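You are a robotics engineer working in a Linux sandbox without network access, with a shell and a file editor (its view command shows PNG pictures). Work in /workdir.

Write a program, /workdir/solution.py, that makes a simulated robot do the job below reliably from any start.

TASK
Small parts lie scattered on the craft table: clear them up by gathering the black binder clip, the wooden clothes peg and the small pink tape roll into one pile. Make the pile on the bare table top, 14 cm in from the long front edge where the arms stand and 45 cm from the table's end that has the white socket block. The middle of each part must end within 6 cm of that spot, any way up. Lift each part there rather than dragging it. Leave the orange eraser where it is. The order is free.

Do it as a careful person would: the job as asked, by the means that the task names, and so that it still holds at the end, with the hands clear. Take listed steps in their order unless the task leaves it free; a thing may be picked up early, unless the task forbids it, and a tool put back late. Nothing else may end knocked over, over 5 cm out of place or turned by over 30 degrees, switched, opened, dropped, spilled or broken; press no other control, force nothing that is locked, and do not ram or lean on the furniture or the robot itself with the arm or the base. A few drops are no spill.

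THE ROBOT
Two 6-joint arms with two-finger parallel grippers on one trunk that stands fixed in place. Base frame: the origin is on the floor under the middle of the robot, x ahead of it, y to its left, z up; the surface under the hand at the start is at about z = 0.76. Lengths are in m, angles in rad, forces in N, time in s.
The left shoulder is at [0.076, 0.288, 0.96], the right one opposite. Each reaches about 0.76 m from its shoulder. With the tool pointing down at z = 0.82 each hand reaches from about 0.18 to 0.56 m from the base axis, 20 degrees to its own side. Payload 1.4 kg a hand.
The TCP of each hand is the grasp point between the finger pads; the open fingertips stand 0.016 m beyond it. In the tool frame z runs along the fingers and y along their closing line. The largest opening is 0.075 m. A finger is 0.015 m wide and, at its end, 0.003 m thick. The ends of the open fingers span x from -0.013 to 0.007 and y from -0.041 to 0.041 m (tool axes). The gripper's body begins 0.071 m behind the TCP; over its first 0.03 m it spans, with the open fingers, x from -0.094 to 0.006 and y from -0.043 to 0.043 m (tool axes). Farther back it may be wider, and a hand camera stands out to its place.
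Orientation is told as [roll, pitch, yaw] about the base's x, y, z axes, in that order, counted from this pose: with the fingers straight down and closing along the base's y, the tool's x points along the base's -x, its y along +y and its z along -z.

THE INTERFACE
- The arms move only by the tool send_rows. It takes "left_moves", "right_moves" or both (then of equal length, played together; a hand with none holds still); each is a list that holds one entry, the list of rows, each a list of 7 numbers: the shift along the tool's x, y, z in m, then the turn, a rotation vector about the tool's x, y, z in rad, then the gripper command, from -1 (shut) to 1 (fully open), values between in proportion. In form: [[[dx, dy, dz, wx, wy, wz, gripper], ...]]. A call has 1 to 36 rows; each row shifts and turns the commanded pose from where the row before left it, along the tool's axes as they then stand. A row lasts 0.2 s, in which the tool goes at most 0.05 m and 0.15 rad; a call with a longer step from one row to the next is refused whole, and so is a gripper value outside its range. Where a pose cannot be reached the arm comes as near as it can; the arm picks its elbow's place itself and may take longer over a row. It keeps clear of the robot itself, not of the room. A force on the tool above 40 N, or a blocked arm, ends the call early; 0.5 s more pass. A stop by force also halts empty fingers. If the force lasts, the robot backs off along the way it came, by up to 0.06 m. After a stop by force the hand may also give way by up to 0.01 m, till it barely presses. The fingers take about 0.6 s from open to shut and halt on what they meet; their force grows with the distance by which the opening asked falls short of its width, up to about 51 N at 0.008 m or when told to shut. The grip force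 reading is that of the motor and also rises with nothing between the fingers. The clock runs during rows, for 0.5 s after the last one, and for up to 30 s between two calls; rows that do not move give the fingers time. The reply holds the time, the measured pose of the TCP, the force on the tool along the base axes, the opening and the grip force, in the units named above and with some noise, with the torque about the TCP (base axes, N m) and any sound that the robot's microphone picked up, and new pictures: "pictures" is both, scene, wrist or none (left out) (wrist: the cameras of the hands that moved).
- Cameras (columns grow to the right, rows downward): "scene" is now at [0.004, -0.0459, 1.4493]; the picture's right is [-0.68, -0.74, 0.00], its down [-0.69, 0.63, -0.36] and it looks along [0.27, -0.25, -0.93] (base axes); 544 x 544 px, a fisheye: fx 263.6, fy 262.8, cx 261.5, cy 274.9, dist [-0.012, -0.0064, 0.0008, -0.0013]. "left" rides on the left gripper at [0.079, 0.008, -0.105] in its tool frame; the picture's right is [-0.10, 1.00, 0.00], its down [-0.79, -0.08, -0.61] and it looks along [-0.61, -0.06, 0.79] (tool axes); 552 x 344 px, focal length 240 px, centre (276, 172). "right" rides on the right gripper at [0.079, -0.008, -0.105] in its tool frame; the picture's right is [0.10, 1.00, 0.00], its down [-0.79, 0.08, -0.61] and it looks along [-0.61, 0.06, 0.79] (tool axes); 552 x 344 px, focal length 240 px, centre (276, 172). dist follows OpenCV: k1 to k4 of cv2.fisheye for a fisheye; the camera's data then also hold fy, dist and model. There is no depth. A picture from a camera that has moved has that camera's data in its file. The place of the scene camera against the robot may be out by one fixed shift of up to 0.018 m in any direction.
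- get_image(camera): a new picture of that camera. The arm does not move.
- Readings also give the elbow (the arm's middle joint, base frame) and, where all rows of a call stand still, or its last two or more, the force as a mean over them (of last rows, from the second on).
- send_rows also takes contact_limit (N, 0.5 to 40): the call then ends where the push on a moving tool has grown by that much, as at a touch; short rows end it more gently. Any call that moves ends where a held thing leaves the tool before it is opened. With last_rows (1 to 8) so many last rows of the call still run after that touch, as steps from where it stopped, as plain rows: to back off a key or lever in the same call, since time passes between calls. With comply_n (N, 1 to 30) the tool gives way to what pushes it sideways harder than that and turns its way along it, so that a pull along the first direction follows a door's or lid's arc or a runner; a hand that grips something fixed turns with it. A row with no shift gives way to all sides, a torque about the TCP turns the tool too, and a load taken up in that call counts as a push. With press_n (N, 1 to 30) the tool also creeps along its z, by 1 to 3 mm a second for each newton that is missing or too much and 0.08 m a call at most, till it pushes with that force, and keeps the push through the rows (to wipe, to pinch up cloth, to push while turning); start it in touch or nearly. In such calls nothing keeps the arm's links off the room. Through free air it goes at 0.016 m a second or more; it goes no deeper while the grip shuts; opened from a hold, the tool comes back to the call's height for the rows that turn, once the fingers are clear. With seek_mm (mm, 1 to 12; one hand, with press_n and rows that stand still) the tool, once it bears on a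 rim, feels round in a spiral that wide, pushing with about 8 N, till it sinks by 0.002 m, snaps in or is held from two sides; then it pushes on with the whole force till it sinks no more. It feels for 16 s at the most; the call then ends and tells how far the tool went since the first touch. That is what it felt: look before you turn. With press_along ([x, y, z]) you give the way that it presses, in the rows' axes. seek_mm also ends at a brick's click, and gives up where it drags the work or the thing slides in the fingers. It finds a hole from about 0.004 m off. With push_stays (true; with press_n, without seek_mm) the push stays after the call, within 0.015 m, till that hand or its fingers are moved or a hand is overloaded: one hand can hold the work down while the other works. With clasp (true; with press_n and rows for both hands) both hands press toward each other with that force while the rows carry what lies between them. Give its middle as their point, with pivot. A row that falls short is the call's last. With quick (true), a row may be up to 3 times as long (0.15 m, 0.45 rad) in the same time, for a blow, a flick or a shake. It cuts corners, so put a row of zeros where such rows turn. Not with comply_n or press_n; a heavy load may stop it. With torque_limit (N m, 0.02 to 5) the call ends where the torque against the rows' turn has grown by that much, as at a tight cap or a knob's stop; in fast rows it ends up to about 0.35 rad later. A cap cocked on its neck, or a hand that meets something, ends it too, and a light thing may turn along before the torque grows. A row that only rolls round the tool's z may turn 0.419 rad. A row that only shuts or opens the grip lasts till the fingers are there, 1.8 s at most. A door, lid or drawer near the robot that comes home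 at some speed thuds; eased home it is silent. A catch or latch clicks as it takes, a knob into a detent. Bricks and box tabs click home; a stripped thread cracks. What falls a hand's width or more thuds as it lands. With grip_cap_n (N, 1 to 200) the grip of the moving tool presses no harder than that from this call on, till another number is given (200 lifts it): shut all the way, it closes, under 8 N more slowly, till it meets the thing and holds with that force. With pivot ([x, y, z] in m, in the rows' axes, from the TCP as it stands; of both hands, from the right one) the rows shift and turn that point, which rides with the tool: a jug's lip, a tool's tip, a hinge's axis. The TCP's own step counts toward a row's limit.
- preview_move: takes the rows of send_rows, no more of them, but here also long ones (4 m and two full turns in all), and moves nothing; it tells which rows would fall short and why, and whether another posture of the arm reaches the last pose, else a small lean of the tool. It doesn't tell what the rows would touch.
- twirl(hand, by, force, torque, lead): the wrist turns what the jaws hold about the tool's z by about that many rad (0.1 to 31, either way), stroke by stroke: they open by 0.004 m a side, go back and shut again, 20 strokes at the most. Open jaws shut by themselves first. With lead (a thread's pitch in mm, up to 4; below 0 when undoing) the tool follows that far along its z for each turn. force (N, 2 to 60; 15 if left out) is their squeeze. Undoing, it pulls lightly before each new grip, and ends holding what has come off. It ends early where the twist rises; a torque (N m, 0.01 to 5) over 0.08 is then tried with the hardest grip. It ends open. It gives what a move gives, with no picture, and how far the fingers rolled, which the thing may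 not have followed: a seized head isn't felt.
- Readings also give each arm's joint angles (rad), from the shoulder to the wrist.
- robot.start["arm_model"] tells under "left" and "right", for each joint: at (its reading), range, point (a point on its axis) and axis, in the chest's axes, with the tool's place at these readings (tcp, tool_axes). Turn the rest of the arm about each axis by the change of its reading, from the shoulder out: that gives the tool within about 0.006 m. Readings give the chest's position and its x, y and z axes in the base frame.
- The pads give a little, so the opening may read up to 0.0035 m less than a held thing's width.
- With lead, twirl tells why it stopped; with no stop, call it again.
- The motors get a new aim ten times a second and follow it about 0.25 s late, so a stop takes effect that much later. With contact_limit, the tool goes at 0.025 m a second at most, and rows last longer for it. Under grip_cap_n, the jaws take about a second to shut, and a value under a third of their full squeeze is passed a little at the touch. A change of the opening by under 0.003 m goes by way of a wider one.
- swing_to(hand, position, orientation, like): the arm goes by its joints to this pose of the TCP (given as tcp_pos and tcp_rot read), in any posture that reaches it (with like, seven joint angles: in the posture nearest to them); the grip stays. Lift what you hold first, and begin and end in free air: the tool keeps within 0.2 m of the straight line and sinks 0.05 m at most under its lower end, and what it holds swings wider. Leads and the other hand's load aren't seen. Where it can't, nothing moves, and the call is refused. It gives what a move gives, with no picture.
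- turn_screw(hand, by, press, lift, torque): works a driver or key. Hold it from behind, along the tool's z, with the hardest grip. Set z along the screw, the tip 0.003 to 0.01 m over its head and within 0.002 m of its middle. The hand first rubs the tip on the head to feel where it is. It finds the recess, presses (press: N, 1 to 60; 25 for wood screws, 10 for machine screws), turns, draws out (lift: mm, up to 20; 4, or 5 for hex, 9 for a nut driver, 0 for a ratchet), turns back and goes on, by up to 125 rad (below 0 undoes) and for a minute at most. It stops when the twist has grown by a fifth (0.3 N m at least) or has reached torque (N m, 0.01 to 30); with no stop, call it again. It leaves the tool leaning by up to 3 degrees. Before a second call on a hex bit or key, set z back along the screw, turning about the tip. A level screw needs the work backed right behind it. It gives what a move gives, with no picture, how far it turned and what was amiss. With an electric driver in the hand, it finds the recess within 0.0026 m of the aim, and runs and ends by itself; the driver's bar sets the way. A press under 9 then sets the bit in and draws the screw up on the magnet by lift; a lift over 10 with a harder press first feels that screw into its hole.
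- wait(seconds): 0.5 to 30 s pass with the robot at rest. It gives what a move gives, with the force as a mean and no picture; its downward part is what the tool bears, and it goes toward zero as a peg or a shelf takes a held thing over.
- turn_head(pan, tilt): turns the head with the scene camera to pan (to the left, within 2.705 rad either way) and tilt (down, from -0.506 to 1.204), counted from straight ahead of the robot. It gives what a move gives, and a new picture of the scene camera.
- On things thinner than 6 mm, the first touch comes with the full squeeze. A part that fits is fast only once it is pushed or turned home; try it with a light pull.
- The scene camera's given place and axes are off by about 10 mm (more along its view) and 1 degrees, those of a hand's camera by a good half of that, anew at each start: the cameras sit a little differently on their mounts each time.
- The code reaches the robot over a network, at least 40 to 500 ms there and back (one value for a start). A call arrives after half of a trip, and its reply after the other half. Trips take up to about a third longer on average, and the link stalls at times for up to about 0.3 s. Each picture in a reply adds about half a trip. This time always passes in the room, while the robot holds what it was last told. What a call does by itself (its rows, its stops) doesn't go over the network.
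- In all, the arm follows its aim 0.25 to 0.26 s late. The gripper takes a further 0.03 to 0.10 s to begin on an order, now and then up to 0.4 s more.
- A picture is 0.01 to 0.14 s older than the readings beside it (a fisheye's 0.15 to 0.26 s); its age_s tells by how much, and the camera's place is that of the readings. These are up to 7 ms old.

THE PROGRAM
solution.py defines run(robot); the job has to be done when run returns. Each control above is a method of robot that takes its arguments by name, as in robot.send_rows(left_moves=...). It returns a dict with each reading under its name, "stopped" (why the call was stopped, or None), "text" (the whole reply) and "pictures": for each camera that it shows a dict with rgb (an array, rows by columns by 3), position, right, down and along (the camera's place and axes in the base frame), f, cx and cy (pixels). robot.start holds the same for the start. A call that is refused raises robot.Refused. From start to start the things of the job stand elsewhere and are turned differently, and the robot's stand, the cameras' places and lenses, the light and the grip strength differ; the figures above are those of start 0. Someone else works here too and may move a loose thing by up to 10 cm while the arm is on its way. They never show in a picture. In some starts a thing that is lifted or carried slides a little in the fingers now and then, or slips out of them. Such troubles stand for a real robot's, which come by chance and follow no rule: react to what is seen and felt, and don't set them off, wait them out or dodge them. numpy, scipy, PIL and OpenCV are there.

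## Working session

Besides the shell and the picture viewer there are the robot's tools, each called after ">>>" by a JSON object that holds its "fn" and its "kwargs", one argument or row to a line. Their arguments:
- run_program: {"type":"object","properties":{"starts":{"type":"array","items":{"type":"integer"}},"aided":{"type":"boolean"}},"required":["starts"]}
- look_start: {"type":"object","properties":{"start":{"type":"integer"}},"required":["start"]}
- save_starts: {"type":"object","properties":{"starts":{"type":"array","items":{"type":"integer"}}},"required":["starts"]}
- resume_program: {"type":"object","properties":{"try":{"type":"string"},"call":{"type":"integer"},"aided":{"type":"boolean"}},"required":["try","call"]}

Start 0 reads:
time: 0.0
left_tcp_pos: [0.3223, 0.0828, 0.9338]
left_tcp_rot: [-0.009, 0.0, -0.003]
left_wrist_force: [0.0, 0.1, -0.8]
left_ft_torque: [-0.02, 0.0, -0.02]
left_grip_width: 0.0751
left_finger_force: 0.1
left_joint angles: [0.614, 0.403, 0.0, 1.522, 1.211, 1.564, 0.611]
left_elbow: [0.159, 0.2302, 1.2015]
right_tcp_pos: [0.3682, -0.2935, 0.9327]
right_tcp_rot: [0.005, -0.005, 0.0]
right_wrist_force: [0.7, -0.1, 0.8]
right_ft_torque: [-0.03, 0.0, 0.01]
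right_grip_width: 0.0749
right_finger_force: 0.0
right_joint angles: [0.016, 0.316, 0.0, 1.646, 1.176, 1.566, 0.016]
right_elbow: [0.163, -0.2989, 1.2093]
chest position: [-0.0, -0.0, 0.96]
chest axes: [[1.0, -0.0002, 0.0], [0.0002, 1.0, 0.0], [0.0, 0.0, 1.0]]
head pan, tilt: [-0.744, 1.201]
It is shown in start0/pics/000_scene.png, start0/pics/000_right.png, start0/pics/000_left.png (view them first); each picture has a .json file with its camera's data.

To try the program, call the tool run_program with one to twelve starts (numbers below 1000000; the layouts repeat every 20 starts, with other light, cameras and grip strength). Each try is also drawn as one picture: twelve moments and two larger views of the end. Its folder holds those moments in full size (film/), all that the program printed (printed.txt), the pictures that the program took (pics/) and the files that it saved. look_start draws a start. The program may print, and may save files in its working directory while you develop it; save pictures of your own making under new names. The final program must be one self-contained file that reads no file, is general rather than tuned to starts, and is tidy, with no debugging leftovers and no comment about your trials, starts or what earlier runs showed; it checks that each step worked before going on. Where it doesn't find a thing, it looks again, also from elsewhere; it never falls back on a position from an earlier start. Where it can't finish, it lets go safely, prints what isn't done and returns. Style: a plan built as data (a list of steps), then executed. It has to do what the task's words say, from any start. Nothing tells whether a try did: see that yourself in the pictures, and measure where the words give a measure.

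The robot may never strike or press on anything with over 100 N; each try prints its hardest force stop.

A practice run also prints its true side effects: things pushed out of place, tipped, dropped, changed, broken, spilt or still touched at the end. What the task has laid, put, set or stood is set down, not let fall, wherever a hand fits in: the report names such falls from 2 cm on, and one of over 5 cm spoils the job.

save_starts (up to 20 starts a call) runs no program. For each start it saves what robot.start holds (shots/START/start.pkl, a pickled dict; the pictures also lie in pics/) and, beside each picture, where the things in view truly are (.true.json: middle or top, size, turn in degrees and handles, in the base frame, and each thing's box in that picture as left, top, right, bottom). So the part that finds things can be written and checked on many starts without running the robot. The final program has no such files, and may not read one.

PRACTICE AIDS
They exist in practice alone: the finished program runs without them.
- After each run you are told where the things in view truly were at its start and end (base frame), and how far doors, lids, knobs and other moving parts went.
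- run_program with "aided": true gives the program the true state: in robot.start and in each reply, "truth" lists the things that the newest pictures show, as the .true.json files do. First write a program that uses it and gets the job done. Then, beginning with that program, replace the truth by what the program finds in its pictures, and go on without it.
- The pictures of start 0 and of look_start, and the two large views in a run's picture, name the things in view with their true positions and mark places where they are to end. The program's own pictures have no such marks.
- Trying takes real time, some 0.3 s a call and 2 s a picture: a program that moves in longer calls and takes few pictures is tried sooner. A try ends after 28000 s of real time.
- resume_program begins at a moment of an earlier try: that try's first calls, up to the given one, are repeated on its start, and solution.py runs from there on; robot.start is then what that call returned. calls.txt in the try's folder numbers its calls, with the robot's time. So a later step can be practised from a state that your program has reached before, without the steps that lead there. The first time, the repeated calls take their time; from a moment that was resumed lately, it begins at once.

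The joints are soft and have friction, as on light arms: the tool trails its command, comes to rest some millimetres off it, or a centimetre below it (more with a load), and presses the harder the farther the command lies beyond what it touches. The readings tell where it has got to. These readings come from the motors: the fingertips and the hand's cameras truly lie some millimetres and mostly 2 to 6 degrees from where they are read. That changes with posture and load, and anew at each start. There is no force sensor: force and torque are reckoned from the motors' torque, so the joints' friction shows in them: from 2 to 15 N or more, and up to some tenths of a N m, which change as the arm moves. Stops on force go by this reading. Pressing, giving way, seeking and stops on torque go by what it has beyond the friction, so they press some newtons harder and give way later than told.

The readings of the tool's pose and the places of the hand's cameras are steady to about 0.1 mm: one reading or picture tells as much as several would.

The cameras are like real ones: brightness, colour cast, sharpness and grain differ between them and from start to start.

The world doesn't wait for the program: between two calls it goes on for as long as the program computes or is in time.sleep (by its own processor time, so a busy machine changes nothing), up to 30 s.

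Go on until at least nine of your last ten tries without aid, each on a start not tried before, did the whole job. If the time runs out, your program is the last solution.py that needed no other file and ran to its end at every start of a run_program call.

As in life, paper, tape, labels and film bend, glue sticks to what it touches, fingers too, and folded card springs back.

```bash
cd /workdir; ls -laR . | head -50; cat start0/pics/*.json; nproc; python3 -c "import cv2, scipy, numpy; print(cv2.__version__, scipy.__version__, numpy.__version__)"; pip list 2>/dev/null
```

```text
.:
total 16
drwxr-xr-x  4 agent agent 4096 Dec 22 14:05 .
drwxr-xr-x 22 root  root  4096 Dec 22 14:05 ..
drwxr-xr-x  2 agent agent 4096 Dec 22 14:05 pics
drwxr-xr-x  3 agent agent 4096 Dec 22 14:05 start0

./pics:
total 8
drwxr-xr-x 2 agent agent 4096 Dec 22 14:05 .
drwxr-xr-x 4 agent agent 4096 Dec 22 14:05 ..

./start0:
total 12
drwxr-xr-x 3 agent agent 4096 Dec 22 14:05 .
drwxr-xr-x 4 agent agent 4096 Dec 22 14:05 ..
drwxr-xr-x 2 agent agent 4096 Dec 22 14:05 pics

./start0/pics:
total 880
drwxr-xr-x 2 agent agent   4096 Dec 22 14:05 .
drwxr-xr-x 3 agent agent   4096 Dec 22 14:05 ..
-rw-r--r-- 1 agent agent    199 Jan  1  1970 000_left.json
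-rw-r--r-- 1 agent agent 250059 Jan  1  1970 000_left.png
-rw-r--r-- 1 agent agent    199 Jan  1  1970 000_right.json
-rw-r--r-- 1 agent agent 228626 Jan  1  1970 000_right.png
-rw-r--r-- 1 agent agent    274 Jan  1  1970 000_scene.json
-rw-r--r-- 1 agent agent 396315 Jan  1  1970 000_scene.png
{"position": [0.2434, 0.092, 1.0397], "right": [0.1007, 0.9949, -0.0096], "down": [0.7862, -0.0735, 0.6136], "along": [0.6098, -0.0693, -0.7896], "f": 240.0, "cx": 276.0, "cy": 172.0, "age_s": 0.115}{"position": [0.2884, -0.3015, 1.0372], "right": [-0.0966, 0.9953, 0.0052], "down": [0.7843, 0.0729, 0.6161], "along": [0.6128, 0.0635, -0.7877], "f": 240.0, "cx": 276.0, "cy": 172.0, "age_s": 0.133}{"position": [0.004, -0.0459, 1.4493], "right": [-0.6771, -0.7359, 0.0], "down": [-0.6859, 0.631, -0.3624], "along": [0.2667, -0.2453, -0.932], "f": 263.6, "cx": 261.5, "cy": 274.9, "fy": 262.8, "dist": [-0.012, -0.0064, 0.0008, -0.0013], "model": "fisheye", "age_s": 0.213}2
4.12.0 1.16.1 2.3.5
```

View /workdir/start0/pics/000_scene.png

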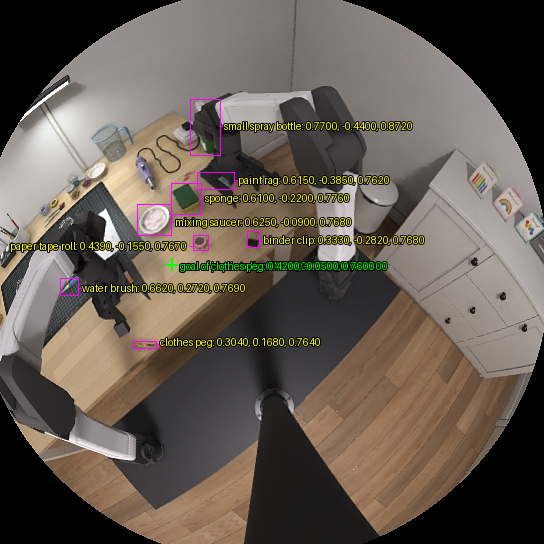

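View /workdir/start0/pics/000_right.png

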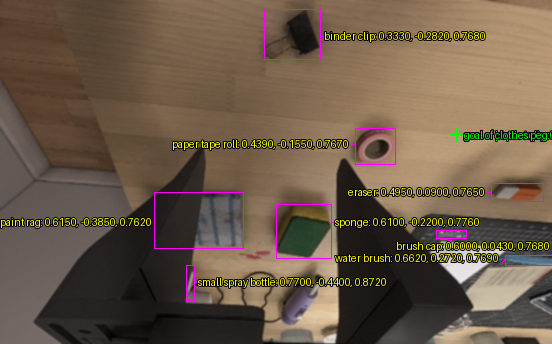

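View /workdir/start0/pics/000_left.png

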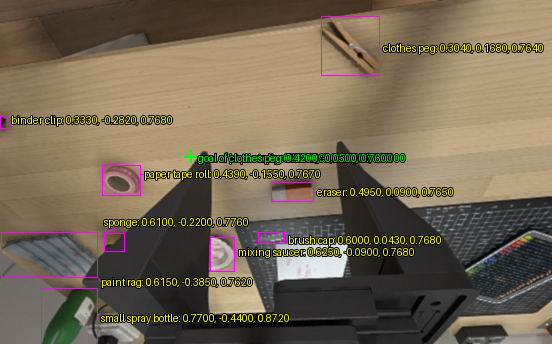

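>>> {"fn": "save_starts", "kwargs": {
  "starts": [0,1,2,3,4,5,6,7,8,9,10,11,12,13,14,15,16,17,18,19]
}}

```text
shots/0: start.pkl, pics/000_scene.true.json, pics/000_right.true.json, pics/000_left.true.json
shots/1: start.pkl, pics/000_scene.true.json, pics/000_right.true.json, pics/000_left.true.json
shots/2: start.pkl, pics/000_scene.true.json, pics/000_right.true.json, pics/000_left.true.json
shots/3: start.pkl, pics/000_scene.true.json, pics/000_right.true.json, pics/000_left.true.json
shots/4: start.pkl, pics/000_scene.true.json, pics/000_right.true.json, pics/000_left.true.json
shots/5: start.pkl, pics/000_scene.true.json, pics/000_right.true.json, pics/000_left.true.json
shots/6: start.pkl, pics/000_scene.true.json, pics/000_right.true.json, pics/000_left.true.json
shots/7: start.pkl, pics/000_scene.true.json, pics/000_right.true.json, pics/000_left.true.json
shots/8: start.pkl, pics/000_scene.true.json, pics/000_right.true.json, pics/000_left.true.json
shots/9: start.pkl, pics/000_scene.true.json, pics/000_right.true.json, pics/000_left.true.json
shots/10: start.pkl, pics/000_scene.true.json, pics/000_right.true.json, pics/000_left.true.json
shots/11: start.pkl, pics/000_scene.true.json, pics/000_right.true.json, pics/000_left.true.json
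shots/12: start.pkl, pics/000_scene.true.json, pics/000_right.true.json, pics/000_left.true.json
shots/13: start.pkl, pics/000_scene.true.json, pics/000_right.true.json, pics/000_left.true.json
shots/14: start.pkl, pics/000_scene.true.json, pics/000_right.true.json, pics/000_left.true.json
shots/15: start.pkl, pics/000_scene.true.json, pics/000_right.true.json, pics/000_left.true.json
shots/16: start.pkl, pics/000_scene.true.json, pics/000_right.true.json, pics/000_left.true.json
shots/17: start.pkl, pics/000_scene.true.json, pics/000_right.true.json, pics/000_left.true.json
shots/18: start.pkl, pics/000_scene.true.json, pics/000_right.true.json, pics/000_left.true.json
shots/19: start.pkl, pics/000_scene.true.json, pics/000_right.true.json, pics/000_left.true.json
```

```bash
cd /workdir; ls shots/0 shots/0/pics; cat shots/0/pics/000_scene.true.json; echo; python3 -c "
import pickle
s=pickle.load(open('shots/0/start.pkl','rb'))
for k,v in s.items():
    if k=='pictures':
        for c,p in v.items(): print(c,{a:(b if a!='rgb' else b.shape) for a,b in p.items()})
    else: print(k,':',v)
"
```

```text
shots/0:
pics
start.pkl

shots/0/pics:
000_left.json
000_left.png
000_left.true.json
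000_right.json
000_right.png
000_right.true.json
000_scene.json
000_scene.png
000_scene.true.json
{"time_s": 0.0, "things": [{"name": "paper tape roll", "centre": [0.439, -0.155, 0.767], "size": [0.045, 0.043, 0.015], "yaw": -101.0, "tilt": 0, "foot_top_z": [0.759, 0.774], "box": [193, 235, 208, 250]}, {"name": "front table edge", "top": [0.415, 0.35, 0.76], "size": [1.6, 0.25], "yaw": -90.0}, {"name": "binder clip", "centre": [0.333, -0.282, 0.768], "size": [0.032, 0.053, 0.017], "yaw": -146.0, "tilt": 0, "foot_top_z": [0.759, 0.776], "box": [247, 231, 259, 247]}, {"name": "clothes peg", "centre": [0.304, 0.168, 0.764], "size": [0.072, 0.012, 0.01], "yaw": 46.0, "tilt": 0, "foot_top_z": [0.759, 0.769], "box": [133, 341, 156, 348]}, {"name": "eraser", "centre": [0.495, 0.09, 0.765], "size": [0.062, 0.022, 0.012], "yaw": -90.0, "tilt": 0, "foot_top_z": [0.759, 0.771]}, {"name": "sponge", "centre": [0.61, -0.22, 0.776], "corners": [[0.659, -0.198, 0.763], [0.571, -0.183, 0.763], [0.561, -0.242, 0.777], [0.649, -0.257, 0.789]], "top_z": 0.791, "box": [171, 183, 201, 214]}, {"name": "paint rag", "centre": [0.615, -0.385, 0.762], "corners": [[0.685, -0.446, 0.761], [0.676, -0.317, 0.76], [0.545, -0.323, 0.76], [0.556, -0.454, 0.76]], "top_z": 0.777, "own_corners": [[0.545, -0.323, 0.76], [0.544, -0.33, 0.762], [0.548, -0.329, 0.764], [0.552, -0.325, 0.765]], "lies_open": 0.27, "box": [197, 172, 234, 189]}, {"name": "brush cap", "centre": [0.6, 0.043, 0.768], "size": [0.016, 0.013, 0.045], "yaw": 10.0, "tilt": 91, "foot_top_z": [0.758, 0.778]}, {"name": "mixing saucer", "centre": [0.625, -0.09, 0.768], "size": [0.116, 0.116, 0.017], "yaw": -90.0, "tilt": 0, "foot_top_z": [0.759, 0.777], "box": [137, 204, 171, 235]}, {"name": "water brush", "centre": [0.662, 0.272, 0.769], "size":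 [0.012, 0.016, 0.155], "yaw": -89.0, "tilt": 90, "foot_top_z": [0.762, 0.775], "box": [60, 278, 78, 295]}, {"name": "small spray bottle", "centre": [0.77, -0.44, 0.872], "size": [0.099, 0.052, 0.225], "yaw": -20.0, "tilt": 0, "foot_top_z": [0.759, 0.984], "box": [190, 99, 220, 155]}]}
stopped : None
text : time: 0.0
left_tcp_pos: [0.3223, 0.0828, 0.9338]
left_tcp_rot: [-0.009, 0.0, -0.003]
left_wrist_force: [0.0, 0.1, -0.8]
left_ft_torque: [-0.02, 0.0, -0.02]
left_grip_width: 0.0751
left_finger_force: 0.1
left_joint angles: [0.614, 0.403, 0.0, 1.522, 1.211, 1.564, 0.611]
left_elbow: [0.159, 0.2302, 1.2015]
right_tcp_pos: [0.3682, -0.2935, 0.9327]
right_tcp_rot: [0.005, -0.005, 0.0]
right_wrist_force: [0.7, -0.1, 0.8]
right_ft_torque: [-0.03, 0.0, 0.01]
right_grip_width: 0.0749
right_finger_force: 0.0
right_joint angles: [0.016, 0.316, 0.0, 1.646, 1.176, 1.566, 0.016]
right_elbow: [0.163, -0.2989, 1.2093]
chest position: [-0.0, -0.0, 0.96]
chest axes: [[1.0, -0.0002, 0.0], [0.0002, 1.0, 0.0], [0.0, 0.0, 1.0]]
head pan, tilt: [-0.744, 1.201]
time : 0.0
left_tcp_pos : [0.3223, 0.0828, 0.9338]
left_tcp_rot : [-0.009, 0.0, -0.003]
left_wrist_force : [0.0, 0.1, -0.8]
left_ft_torque : [-0.02, 0.0, -0.02]
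left_grip_width : 0.0751
left_finger_force : 0.1
left_joint angles : [0.614, 0.403, 0.0, 1.522, 1.211, 1.564, 0.611]
left_elbow : [0.159, 0.2302, 1.2015]
right_tcp_pos : [0.3682, -0.2935, 0.9327]
right_tcp_rot : [0.005, -0.005, 0.0]
right_wrist_force : [0.7, -0.1, 0.8]
right_ft_torque : [-0.03, 0.0, 0.01]
right_grip_width : 0.0749
right_finger_force : 0.0
right_joint angles : [0.016, 0.316, 0.0, 1.646, 1.176, 1.566, 0.016]
right_elbow : [0.163, -0.2989, 1.2093]
chest position : [-0.0, -0.0, 0.96]
chest axes : [[1.0, -0.0002, 0.0], [0.0002, 1.0, 0.0], [0.0, 0.0, 1.0]]
head pan, tilt : [-0.744, 1.201]
scene {'position': array([ 0.004 , -0.0459,  1.4493]), 'right': array([-0.6771, -0.7359,  0.    ]), 'down': array([-0.6859,  0.631 , -0.3624]), 'along': array([ 0.2667, -0.2453, -0.932 ]), 'f': 263.6, 'cx': 261.5, 'cy': 274.9, 'fy': 262.8, 'dist': array([-0.012 , -0.0064,  0.0008, -0.0013]), 'model': 'fisheye', 'age_s': 0.213, 'rgb': (544, 544, 3)}
right {'position': array([ 0.2884, -0.3015,  1.0372]), 'right': array([-0.0966,  0.9953,  0.0052]), 'down': array([0.7843, 0.0729, 0.6161]), 'along': array([ 0.6128,  0.0635, -0.7877]), 'f': 240.0, 'cx': 276.0, 'cy': 172.0, 'age_s': 0.133, 'rgb': (344, 552, 3)}
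left {'position': array([0.2434, 0.092 , 1.0397]), 'right': array([ 0.1007,  0.9949, -0.0096]), 'down': array([ 0.7862, -0.0735,  0.6136]), 'along': array([ 0.6098, -0.0693, -0.7896]), 'f': 240.0, 'cx': 276.0, 'cy': 172.0, 'age_s': 0.115, 'rgb': (344, 552, 3)}
arm_model : {'left': {'at': [0.61348, 0.40247, 0.0, 1.52263, 1.21056, 1.56347, 0.61069], 'range': [[-2.58309, 3.01942], [-1.53589, 2.05949], [0.0, 0.0], [0.03491, 3.05433], [-1.53589, 1.53589], [0.03491, 3.10669], [-2.05949, 2.05949]], 'point': [[0.06, 0.3, -0.0409], [0.0763, 0.2885, 0.0], [0.0763, 0.2885, 0.0], [0.1609, 0.2289, 0.2429], [0.3658, 0.0846, 0.2142], [0.3984, 0.0617, 0.1404], [0.3662, 0.0841, 0.1049]], 'axis': [[0.0, 0.0, -1.0], [0.5758, 0.8176, 0.0], [0.0, 0.0, 0.0], [0.5758, 0.8176, 0.0], [0.5758, 0.8176, 0.0], [0.8176, -0.5758, 0.0059], [-0.0006, 0.0094, 1.0]], 'slides': [False, False, False, False, False, False, False], 'tcp': [0.3222, 0.083, -0.0261], 'tool_axes': [[-1.0, 0.0029, -0.0006], [0.0029, 1.0, -0.0094], [0.0006, -0.0094, -1.0]]}, 'right': {'at': [0.01553, 0.31538, 0.0, 1.64532, 1.17635, 1.56469, 0.01623], 'range': [[-2.58309, 3.01942], [-1.53589, 2.05949], [0.0, 0.0], [0.03491, 3.05433], [-1.53589, 1.53589], [0.03491, 3.10669], [-2.05949, 2.05949]], 'point': [[0.06, -0.3, -0.0409], [0.08, -0.2997, 0.0], [0.08, -0.2997, 0.0], [0.1619, -0.2984, 0.251], [0.4113, -0.2945, 0.2133], [0.4511, -0.2939, 0.1395], [0.4118, -0.2943, 0.104]], 'axis': [[0.0, 0.0, 1.0], [-0.0156, 0.9999, 0.0], [0.0, 0.0, 0.0], [-0.0156, 0.9999, 0.0], [-0.0156, 0.9999, 0.0], [-0.9999, -0.0156, -0.0046], [0.0045, 0.0061, -1.0]], 'slides': [False, False, False, False, False, False, False], 'tcp': [0.3684, -0.2935, -0.0272], 'tool_axes': [[-1.0, 0.0005, -0.0045], [0.0005, 1.0, 0.0061], [0.0045, 0.0061, -1.0]]}}
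```

```bash
cd /workdir; python3 -c "
import pickle,json
for i in range(20):
    s=pickle.load(open(f'shots/{i}/start.pkl','rb'))
    th={}
    for c in ['scene','left','right']:
        for t in json.load(open(f'shots/{i}/pics/000_{c}.true.json'))['things']:
            th[t['name']]=t
    print(i,s['left_tcp_pos'],s['right_tcp_pos'],s['head pan, tilt'],s['chest position'], s['chest axes'][0])
    for n,t in th.items():
        print('    ',n,t.get('centre',t.get('top')),t.get('size'),t.get('yaw'),t.get('tilt'))
" | head -150
python3 -c "
from PIL import Image
for k in range(0,20,6):
    W=Image.new('RGB',(544*3,544*2))
    for j,i in enumerate(range(k,min(k+6,20))):
        W.paste(Image.open(f'shots/{i}/pics/000_scene.png'),((j%3)*544,(j//3)*544))
    W.save(f'pics/m{k}.png')
"
```

```text
0 [0.3223, 0.0828, 0.9338] [0.3682, -0.2935, 0.9327] [-0.744, 1.201] [-0.0, -0.0, 0.96] [1.0, -0.0002, 0.0]
     paper tape roll [0.439, -0.155, 0.767] [0.045, 0.043, 0.015] -101.0 0
     front table edge [0.415, 0.35, 0.76] [1.6, 0.25] -90.0 None
     binder clip [0.333, -0.282, 0.768] [0.032, 0.053, 0.017] -146.0 0
     clothes peg [0.304, 0.168, 0.764] [0.072, 0.012, 0.01] 46.0 0
     eraser [0.495, 0.09, 0.765] [0.062, 0.022, 0.012] -90.0 0
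     sponge [0.61, -0.22, 0.776] None None None
     paint rag [0.615, -0.385, 0.762] None None None
     brush cap [0.6, 0.043, 0.768] [0.016, 0.013, 0.045] 10.0 91
     mixing saucer [0.625, -0.09, 0.768] [0.116, 0.116, 0.017] -90.0 0
     water brush [0.662, 0.272, 0.769] [0.012, 0.016, 0.155] -89.0 90
     small spray bottle [0.77, -0.44, 0.872] [0.099, 0.052, 0.225] -20.0 0
1 [0.2671, 0.0618, 0.988] [0.3047, -0.1351, 1.0116] [0.192, 0.955] [0.0002, 0.0001, 0.96] [1.0, -0.0002, 0.0]
     paper tape roll [0.621, -0.031, 0.767] [0.045, 0.043, 0.015] -108.0 0
     front table edge [0.515, 0.4, 0.76] [1.6, 0.25] -90.0 None
     binder clip [0.536, -0.27, 0.768] [0.032, 0.053, 0.017] -137.0 0
     clothes peg [0.455, 0.105, 0.764] [0.072, 0.012, 0.01] 54.0 0
     eraser [0.595, 0.14, 0.765] [0.062, 0.022, 0.012] -90.0 0
2 [0.2885, 0.1714, 0.9836] [0.3078, -0.1285, 0.96] [0.518, 1.201] [0.0001, 0.0001, 0.96] [1.0, -0.0002, 0.0]
     paper tape roll [0.514, -0.042, 0.767] [0.045, 0.043, 0.015] -4.0 0
     front table edge [0.465, 0.45, 0.76] [1.6, 0.25] -90.0 None
     binder clip [0.466, -0.133, 0.768] [0.032, 0.053, 0.017] -74.0 0
     clothes peg [0.341, 0.256, 0.764] [0.072, 0.012, 0.01] -102.0 0
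     eraser [0.545, 0.19, 0.765] [0.062, 0.022, 0.012] -90.0 0
     sponge [0.66, -0.12, 0.776] None None None
     brush cap [0.65, 0.143, 0.768] [0.016, 0.013, 0.045] 10.0 91
     paint rag [0.665, -0.285, 0.762] None None None
     mixing saucer [0.675, 0.01, 0.768] [0.116, 0.116, 0.017] -90.0 0
3 [0.2615, 0.0761, 1.0044] [0.3189, -0.2319, 0.9891] [0.25, 1.073] [-0.0001, 0.0001, 0.9601] [1.0, -0.0002, 0.0]
     paper tape roll [0.487, -0.117, 0.767] [0.045, 0.043, 0.015] 10.0 0
     front table edge [0.465, 0.4, 0.76] [1.6, 0.25] -90.0 None
     binder clip [0.392, -0.18, 0.768] [0.032, 0.053, 0.017] 54.0 0
     clothes peg [0.35, 0.063, 0.764] [0.072, 0.012, 0.01] -117.0 0
     eraser [0.545, 0.14, 0.765] [0.062, 0.022, 0.012] -90.0 0
     sponge [0.66, -0.17, 0.776] None None None
     paint rag [0.665, -0.335, 0.762] None None None
     brush cap [0.65, 0.093, 0.768] [0.016, 0.013, 0.045] 10.0 91
4 [0.2687, 0.0423, 0.9339] [0.3334, -0.2093, 0.9695] [0.241, 1.201] [0.0, -0.0002, 0.96] [1.0, -0.0002, 0.0]
     paper tape roll [0.553, -0.205, 0.767] [0.045, 0.043, 0.015] 164.0 0
     front table edge [0.465, 0.35, 0.76] [1.6, 0.25] -90.0 None
     binder clip [0.46, -0.28, 0.768] [0.032, 0.053, 0.017] 23.0 0
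     clothes peg [0.456, 0.149, 0.764] [0.072, 0.012, 0.01] -137.0 0
     eraser [0.545, 0.09, 0.765] [0.062, 0.022, 0.012] -90.0 0
     sponge [0.66, -0.22, 0.776] None None None
     brush cap [0.65, 0.043, 0.768] [0.016, 0.013, 0.045] 10.0 91
     mixing saucer [0.675, -0.09, 0.768] [0.116, 0.116, 0.017] -90.0 0
     paint rag [0.665, -0.385, 0.762] None None None
5 [0.3172, 0.1003, 0.9336] [0.3775, -0.2373, 0.9559] [0.211, 1.201] [-0.0001, 0.0001, 0.96] [1.0, 0.0, 0.0]
     paper tape roll [0.545, -0.154, 0.767] [0.045, 0.043, 0.015] -41.0 0
     front table edge [0.465, 0.4, 0.76] [1.6, 0.25] -90.0 None
     binder clip [0.441, -0.251, 0.768] [0.032, 0.053, 0.017] -86.0 0
     clothes peg [0.4, 0.197, 0.764] [0.072, 0.012, 0.01] -14.0 0
     eraser [0.545, 0.14, 0.765] [0.062, 0.022, 0.012] -90.0 0
     sponge [0.66, -0.17, 0.776] None None None
     paint rag [0.665, -0.335, 0.762] None None None
     brush cap [0.65, 0.093, 0.768] [0.016, 0.013, 0.045] 10.0 91
     mixing saucer [0.675, -0.04, 0.768] [0.116, 0.116, 0.017] -90.0 0
     small spray bottle trigger [0.791, -0.38, 0.94] None None None
6 [0.3097, 0.1223, 0.9836] [0.3408, -0.1975, 0.9327] [-0.557, 1.201] [0.0001, 0.0001, 0.96] [1.0, -0.0002, 0.0]
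     paper tape roll [0.435, -0.119, 0.767] [0.045, 0.043, 0.015] -19.0 0
     front table edge [0.465, 0.45, 0.76] [1.6, 0.25] -90.0 None
     binder clip [0.383, -0.238, 0.768] [0.032, 0.053, 0.017] -122.0 0
     clothes peg [0.356, 0.128, 0.764] [0.072, 0.012, 0.01] 37.0 0
     eraser [0.545, 0.19, 0.765] [0.062, 0.022, 0.012] -90.0 0
     sponge [0.66, -0.12, 0.776] None None None
     paint rag [0.665, -0.285, 0.762] None None None
     brush cap [0.65, 0.143, 0.768] [0.016, 0.013, 0.045] 10.0 91
     mixing saucer [0.675, 0.01, 0.768] [0.116, 0.116, 0.017] -90.0 0
7 [0.304, 0.1387, 0.9689] [0.3229, -0.5268, 0.956] [-0.204, 1.201] [-0.0001, -0.0, 0.9599] [1.0, -0.0002, 0.0]
     paper tape roll [0.563, -0.111, 0.767] [0.045, 0.043, 0.015] -8.0 0
     front table edge [0.515, 0.45, 0.76] [1.6, 0.25] -90.0 None
     binder clip [0.472, -0.181, 0.768] [0.032, 0.053, 0.017] -122.0 0
     clothes peg [0.499, 0.211, 0.764] [0.072, 0.012, 0.01] -17.0 0
     eraser [0.595, 0.19, 0.765] [0.062, 0.022, 0.012] -90.0 0
     brush cap [0.7, 0.143, 0.768] [0.016, 0.013, 0.045] 10.0 91
8 [0.2579, 0.0853, 1.0078] [0.3232, -0.2224, 0.9981] [-0.023, 1.112] [0.0, 0.0002, 0.96] [1.0, -0.0002, 0.0]
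     paper tape roll [0.465, -0.1, 0.767] [0.045, 0.043, 0.015] -102.0 0
     front table edge [0.465, 0.4, 0.76] [1.6, 0.25] -90.0 None
     binder clip [0.393, -0.287, 0.768] [0.032, 0.053, 0.017] 97.0 0
     clothes peg [0.374, 0.144, 0.764] [0.072, 0.012, 0.01] 167.0 0
     eraser [0.545, 0.14, 0.765] [0.062, 0.022, 0.012] -90.0 0
     sponge [0.66, -0.17, 0.776] None None None
     paint rag [0.665, -0.335, 0.762] None None None
9 [0.2671, 0.0511, 1.0027] [0.2978, -0.256, 0.9789] [-0.609, 0.864] [0.0, 0.0001, 0.96] [1.0, 0.0, 0.0]
     paper tape roll [0.509, -0.157, 0.767] [0.045, 0.043, 0.015] 29.0 0
     front table edge [0.465, 0.35, 0.76] [1.6, 0.25] -90.0 None
     binder clip [0.467, -0.32, 0.768] [0.032, 0.053, 0.017] -110.0 0
     clothes peg [0.434, 0.052, 0.764] [0.072, 0.012, 0.01] -87.0 0
     eraser [0.545, 0.09, 0.765] [0.062, 0.022, 0.012] -90.0 0
     sponge [0.66, -0.22, 0.776] None None None
     paint rag [0.665, -0.385, 0.762] None None None
     brush cap [0.65, 0.043, 0.768] [0.016, 0.013, 0.045] 10.0 91
10 [0.3137, 0.1156, 0.9654] [0.3345, -0.2083, 0.9328] [-0.279, 0.625] [-0.0002, 0.0, 0.96] [1.0, -0.0002, 0.0]
     paper tape roll [0.517, -0.164, 0.767] [0.045, 0.043, 0.015] 104.0 0
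     front table edge [0.465, 0.4, 0.76] [1.6, 0.25] -90.0 None
     binder clip [0.387, -0.241, 0.768] [0.032, 0.053, 0.017] -15.0 0
     clothes peg [0.493, 0.165, 0.764] [0.072, 0.012, 0.01] -90.0 0
     eraser [0.545, 0.14, 0.765] [0.062, 0.022, 0.012] -90.0 0
     sponge [0.66, -0.17, 0.776] None None None
     brush cap [0.65, 0.093, 0.768] [0.016, 0.013, 0.045] 10.0 91
     paint rag [0.665, -0.335, 0.762] None None None
     mixing saucer [0.675, -0.04, 0.768] [0.116, 0.116, 0.017] -90.0 0
11 [0.344, 0.1923, 0.9698] [0.3893, -0.199, 0.9323] [0.052, 1.201] [-0.0, -0.0001, 0.9599] [1.0, -0.0002, 0.0]
     paper tape roll [0.523, -0.055, 0.767] [0.045, 0.043, 0.015] 36.0 0
     front table edge [0.415, 0.4, 0.76] [1.6, 0.25] -90.0 None
     binder clip [0.426, -0.19, 0.768] [0.032, 0.053, 0.017] 30.0 0
     clothes peg [0.408, 0.271, 0.764] [0.072, 0.012, 0.01] -109.0 0
     eraser [0.495, 0.14, 0.765] [0.062, 0.022, 0.012] -90.0 0
     sponge [0.61, -0.17, 0.776] None None None
     paint rag [0.615, -0.335, 0.762] None None None
     mixing saucer [0.625, -0.04, 0.768] [0.116, 0.116, 0.017] -90.0 0
     brush cap [0.6, 0.093, 0.768] [0.016, 0.013, 0.045] 10.0 91
     small spray bottle trigger [0.741, -0.38, 0.94] None None None
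     water brush [0.662, 0.322, 0.769] [0.012, 0.016, 0.155] -89.0 90
     small spray bottle [0.77, -0.39, 0.872] [0.099, 0.052, 0.225] -20.0 0
12 [0.3121, 0.1213, 0.9706] [0.2898, -0.1642, 0.983] [-0.703, 1.201] [0.0, 0.0, 0.96] [1.0, -0.0002, 0.0]
     paper tape roll [0.511, -0.093, 0.767] [0.045, 0.043, 0.015] 115.0 0
     front table edge [0.465, 0.4, 0.76] [1.6, 0.25] -90.0 None
     binder clip [0.381, -0.127, 0.768] [0.032, 0.053, 0.017] 119.0 0
     clothes peg [0.481, 0.122, 0.764] [0.072, 0.012, 0.01] -78.0 0
     eraser [0.545, 0.14, 0.765] [0.062, 0.022, 0.012] -90.0 0
     brush cap [0.65, 0.093, 0.768] [0.016, 0.013, 0.045] 10.0 91
     sponge [0.66, -0.17, 0.776] None None None
     mixing saucer [0.675, -0.04, 0.768] [0.116, 0.116, 0.017] -90.0 0
13 [0.2677, 0.0478, 0.9709] [0.2263, -0.4983, 1.0212] [-0.038, 0.906] [-0.0001, 0.0001, 0.96] [1.0, -0.0002, 0.0]
     paper tape roll [0.544, -0.203, 0.767] [0.045, 0.043, 0.015] 144.0 0
     front table edge [0.465, 0.4, 0.76] [1.6, 0.25] -90.0 None
     binder clip [0.451, -0.29, 0.768] [0.032, 0.053, 0.017] 74.0 0
     clothes peg [0.437, 0.113, 0.764] [0.072, 0.012, 0.01] 141.0 0
     eraser [0.545, 0.14, 0.765] [0.062, 0.022, 0.012] -90.0 0
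     brush cap [0.65, 0.093, 0.768] [0.016, 0.013, 0.045] 10.0 91
14 [0.3203, 0.099, 0.9332] [0.3355, -0.2059, 0.9621] [-0.469, 1.185] [-0.0002, 0.0, 0.9602] [1.0, -0.0002, 0.0]
     paper tape roll [0.522, -0.084, 0.767] [0.045, 0.043, 0.015] -136.0 0
     front table edge [0.415, 0.35, 0.76] [1.6, 0.25] -90.0 None
     binder clip [0.339, -0.207, 0.768] [0.032, 0.053, 0.017] -96.0 0
     clothes peg [0.435, 0.209, 0.764] [0.072, 0.012, 0.01] -61.0 0
     eraser [0.495, 0.09, 0.765] [0.062, 0.022, 0.012] -90.0 0
     brush cap [0.6, 0.043, 0.768] [0.016, 0.013, 0.045] 10.0 91
     sponge [0.61, -0.22, 0.776] None None None
     mixing saucer [0.625, -0.09, 0.768] [0.116, 0.116, 0.017] -90.0 0
     paint rag [0.615, -0.385, 0.762] None None None
     water brush [0.662, 0.272, 0.769] [0.012, 0.016, 0.155] -89.0 90
15 [0.3711, 0.131, 0.9337] [0.2633, -0.4587, 1.0077] [0.305, 1.089] [-0.0001, 0.0, 0.96] [1.0, -0.0002, 0.0]
     paper tape roll [0.521, -0.093, 0.767] [0.045, 0.043, 0.015] -62.0 0
     front table edge [0.465, 0.4, 0.76] [1.6, 0.25] -90.0 None
     binder clip [0.481, -0.175, 0.768] [0.032, 0.053, 0.017] -130.0 0
     clothes peg [0.438, 0.283, 0.764] [0.072, 0.012, 0.01] -171.0 0
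     eraser [0.545, 0.14, 0.765] [0.062, 0.022, 0.012] -90.0 0
     brush cap [0.65, 0.093, 0.768] [0.016, 0.013, 0.045] 10.0 91
     mixing saucer [0.675, -0.04, 0.768] [0.116, 0.116, 0.017] -90.0 0
```

View /workdir/pics/m0.png

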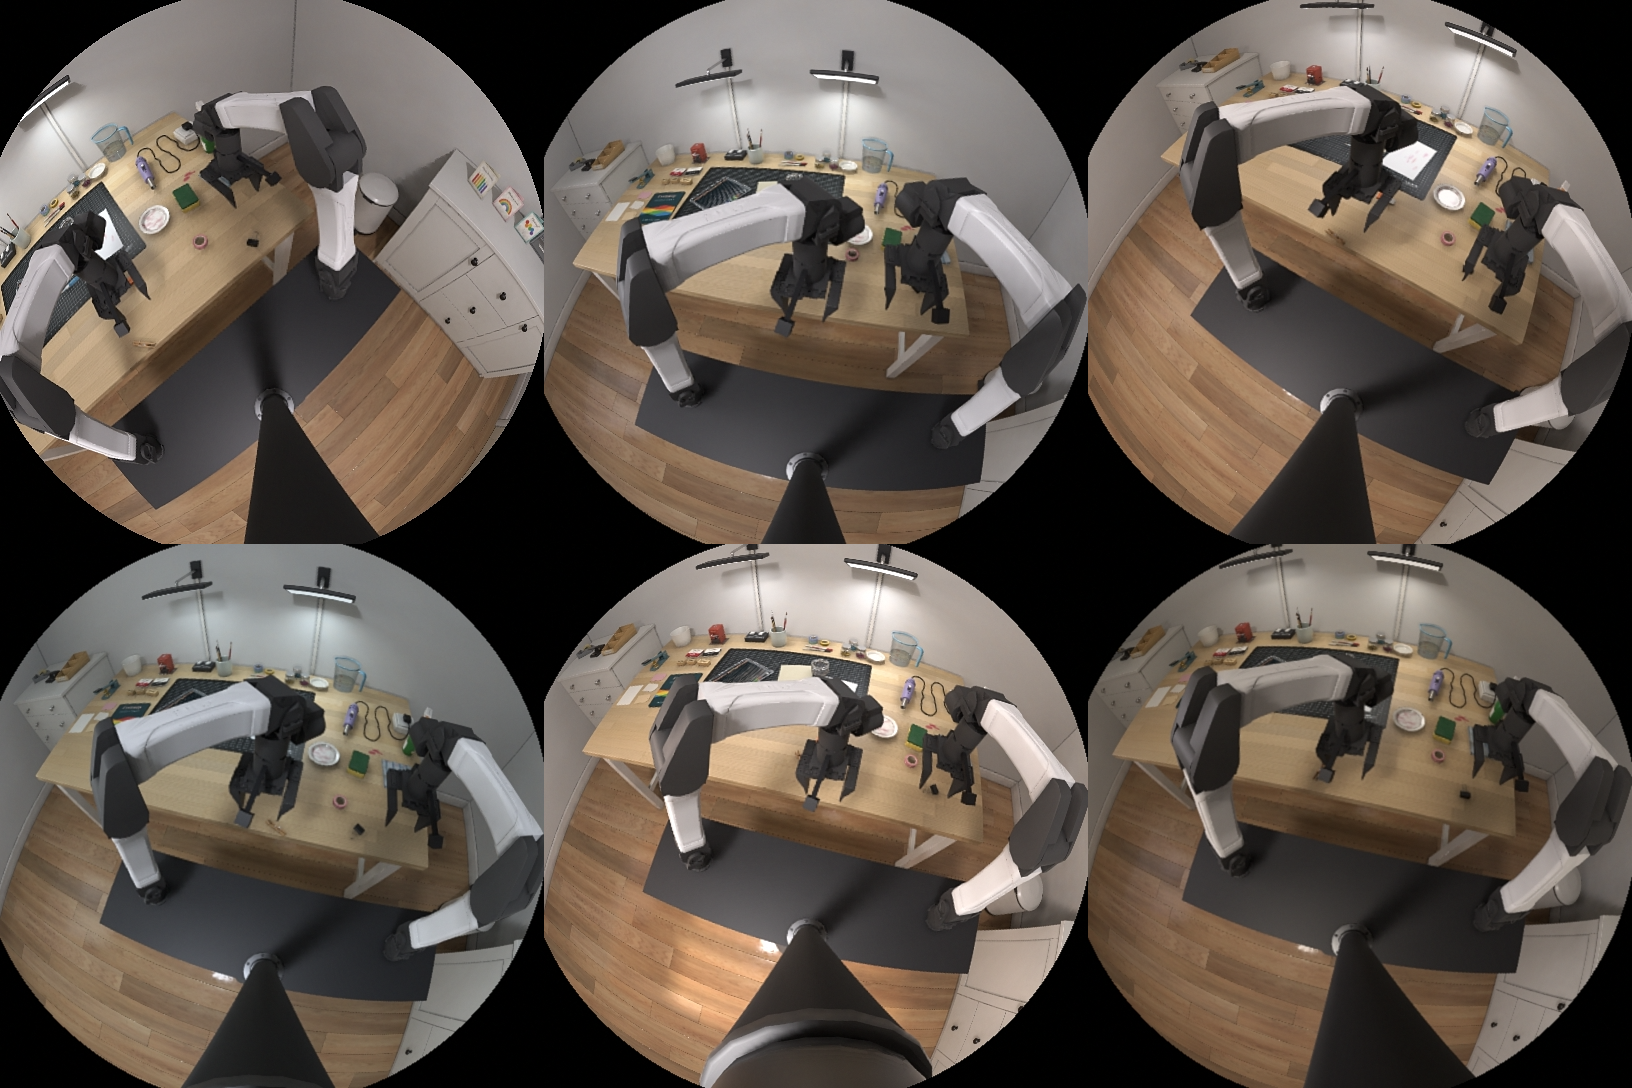

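```bash
cd /workdir; python3 -c "
import pickle,json,numpy as np
for i in range(20):
    s=pickle.load(open(f'shots/{i}/start.pkl','rb'))
    th={}
    for c in ['scene','left','right']:
        for t in json.load(open(f'shots/{i}/pics/000_{c}.true.json'))['things']:
            th[t['name']]=t
    e=np.array(th['front table edge']['top'][:2])
    g=e+np.array([0.005,-0.4])
    print(i,'edge',e,th['front table edge']['yaw'],'goal?',g.round(3),' | '.join(f\"{n[:6]} {np.round(th[n]['centre'][:2],3)} rel {np.round(th[n]['centre'][:2]-g,3)} {th[n]['yaw']}\" if n in th else n+' none' for n in ['binder clip','paper tape roll','clothes peg']))
"
python3 -c "
from PIL import Image
for c in ['left','right']:
  for k in range(0,20,12):
    W=Image.new('RGB',(552*3,344*4))
    for j,i in enumerate(range(k,min(k+12,20))):
        W.paste(Image.open(f'shots/{i}/pics/000_{c}.png'),((j%3)*552,(j//3)*344))
    W.save(f'pics/{c}{k}.png')
"
```

```text
0 edge [0.415 0.35 ] -90.0 goal? [ 0.42 -0.05] binder [ 0.333 -0.282] rel [-0.087 -0.232] -146.0 | paper  [ 0.439 -0.155] rel [ 0.019 -0.105] -101.0 | clothe [0.304 0.168] rel [-0.116  0.218] 46.0
1 edge [0.515 0.4  ] -90.0 goal? [0.52 0.  ] binder [ 0.536 -0.27 ] rel [ 0.016 -0.27 ] -137.0 | paper  [ 0.621 -0.031] rel [ 0.101 -0.031] -108.0 | clothe [0.455 0.105] rel [-0.065  0.105] 54.0
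2 edge [0.465 0.45 ] -90.0 goal? [0.47 0.05] binder [ 0.466 -0.133] rel [-0.004 -0.183] -74.0 | paper  [ 0.514 -0.042] rel [ 0.044 -0.092] -4.0 | clothe [0.341 0.256] rel [-0.129  0.206] -102.0
3 edge [0.465 0.4  ] -90.0 goal? [0.47 0.  ] binder [ 0.392 -0.18 ] rel [-0.078 -0.18 ] 54.0 | paper  [ 0.487 -0.117] rel [ 0.017 -0.117] 10.0 | clothe [0.35  0.063] rel [-0.12   0.063] -117.0
4 edge [0.465 0.35 ] -90.0 goal? [ 0.47 -0.05] binder [ 0.46 -0.28] rel [-0.01 -0.23] 23.0 | paper  [ 0.553 -0.205] rel [ 0.083 -0.155] 164.0 | clothe [0.456 0.149] rel [-0.014  0.199] -137.0
5 edge [0.465 0.4  ] -90.0 goal? [0.47 0.  ] binder [ 0.441 -0.251] rel [-0.029 -0.251] -86.0 | paper  [ 0.545 -0.154] rel [ 0.075 -0.154] -41.0 | clothe [0.4   0.197] rel [-0.07   0.197] -14.0
6 edge [0.465 0.45 ] -90.0 goal? [0.47 0.05] binder [ 0.383 -0.238] rel [-0.087 -0.288] -122.0 | paper  [ 0.435 -0.119] rel [-0.035 -0.169] -19.0 | clothe [0.356 0.128] rel [-0.114  0.078] 37.0
7 edge [0.515 0.45 ] -90.0 goal? [0.52 0.05] binder [ 0.472 -0.181] rel [-0.048 -0.231] -122.0 | paper  [ 0.563 -0.111] rel [ 0.043 -0.161] -8.0 | clothe [0.499 0.211] rel [-0.021  0.161] -17.0
8 edge [0.465 0.4  ] -90.0 goal? [0.47 0.  ] binder [ 0.393 -0.287] rel [-0.077 -0.287] 97.0 | paper  [ 0.465 -0.1  ] rel [-0.005 -0.1  ] -102.0 | clothe [0.374 0.144] rel [-0.096  0.144] 167.0
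9 edge [0.465 0.35 ] -90.0 goal? [ 0.47 -0.05] binder [ 0.467 -0.32 ] rel [-0.003 -0.27 ] -110.0 | paper  [ 0.509 -0.157] rel [ 0.039 -0.107] 29.0 | clothe [0.434 0.052] rel [-0.036  0.102] -87.0
10 edge [0.465 0.4  ] -90.0 goal? [0.47 0.  ] binder [ 0.387 -0.241] rel [-0.083 -0.241] -15.0 | paper  [ 0.517 -0.164] rel [ 0.047 -0.164] 104.0 | clothe [0.493 0.165] rel [0.023 0.165] -90.0
11 edge [0.415 0.4  ] -90.0 goal? [0.42 0.  ] binder [ 0.426 -0.19 ] rel [ 0.006 -0.19 ] 30.0 | paper  [ 0.523 -0.055] rel [ 0.103 -0.055] 36.0 | clothe [0.408 0.271] rel [-0.012  0.271] -109.0
12 edge [0.465 0.4  ] -90.0 goal? [0.47 0.  ] binder [ 0.381 -0.127] rel [-0.089 -0.127] 119.0 | paper  [ 0.511 -0.093] rel [ 0.041 -0.093] 115.0 | clothe [0.481 0.122] rel [0.011 0.122] -78.0
13 edge [0.465 0.4  ] -90.0 goal? [0.47 0.  ] binder [ 0.451 -0.29 ] rel [-0.019 -0.29 ] 74.0 | paper  [ 0.544 -0.203] rel [ 0.074 -0.203] 144.0 | clothe [0.437 0.113] rel [-0.033  0.113] 141.0
14 edge [0.415 0.35 ] -90.0 goal? [ 0.42 -0.05] binder [ 0.339 -0.207] rel [-0.081 -0.157] -96.0 | paper  [ 0.522 -0.084] rel [ 0.102 -0.034] -136.0 | clothe [0.435 0.209] rel [0.015 0.259] -61.0
15 edge [0.465 0.4  ] -90.0 goal? [0.47 0.  ] binder [ 0.481 -0.175] rel [ 0.011 -0.175] -130.0 | paper  [ 0.521 -0.093] rel [ 0.051 -0.093] -62.0 | clothe [0.438 0.283] rel [-0.032  0.283] -171.0
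16 edge [0.465 0.35 ] -90.0 goal? [ 0.47 -0.05] binder [ 0.403 -0.26 ] rel [-0.067 -0.21 ] -144.0 | paper  [ 0.496 -0.174] rel [ 0.026 -0.124] 4.0 | clothe [0.455 0.191] rel [-0.015  0.241] 70.0
17 edge [0.415 0.4  ] -90.0 goal? [0.42 0.  ] binder [ 0.417 -0.189] rel [-0.003 -0.189] -48.0 | paper  [ 0.483 -0.098] rel [ 0.063 -0.098] -84.0 | clothe [0.378 0.124] rel [-0.042  0.124] 111.0
18 edge [0.415 0.35 ] -90.0 goal? [ 0.42 -0.05] binder [ 0.357 -0.198] rel [-0.063 -0.148] -68.0 | paper  [ 0.528 -0.095] rel [ 0.108 -0.045] -168.0 | clothe [0.471 0.192] rel [0.051 0.242] -48.0
19 edge [0.415 0.4  ] -90.0 goal? [0.42 0.  ] binder [ 0.409 -0.298] rel [-0.011 -0.298] 170.0 | paper  [ 0.507 -0.122] rel [ 0.087 -0.122] -29.0 | clothe [0.286 0.091] rel [-0.134  0.091] 87.0
```

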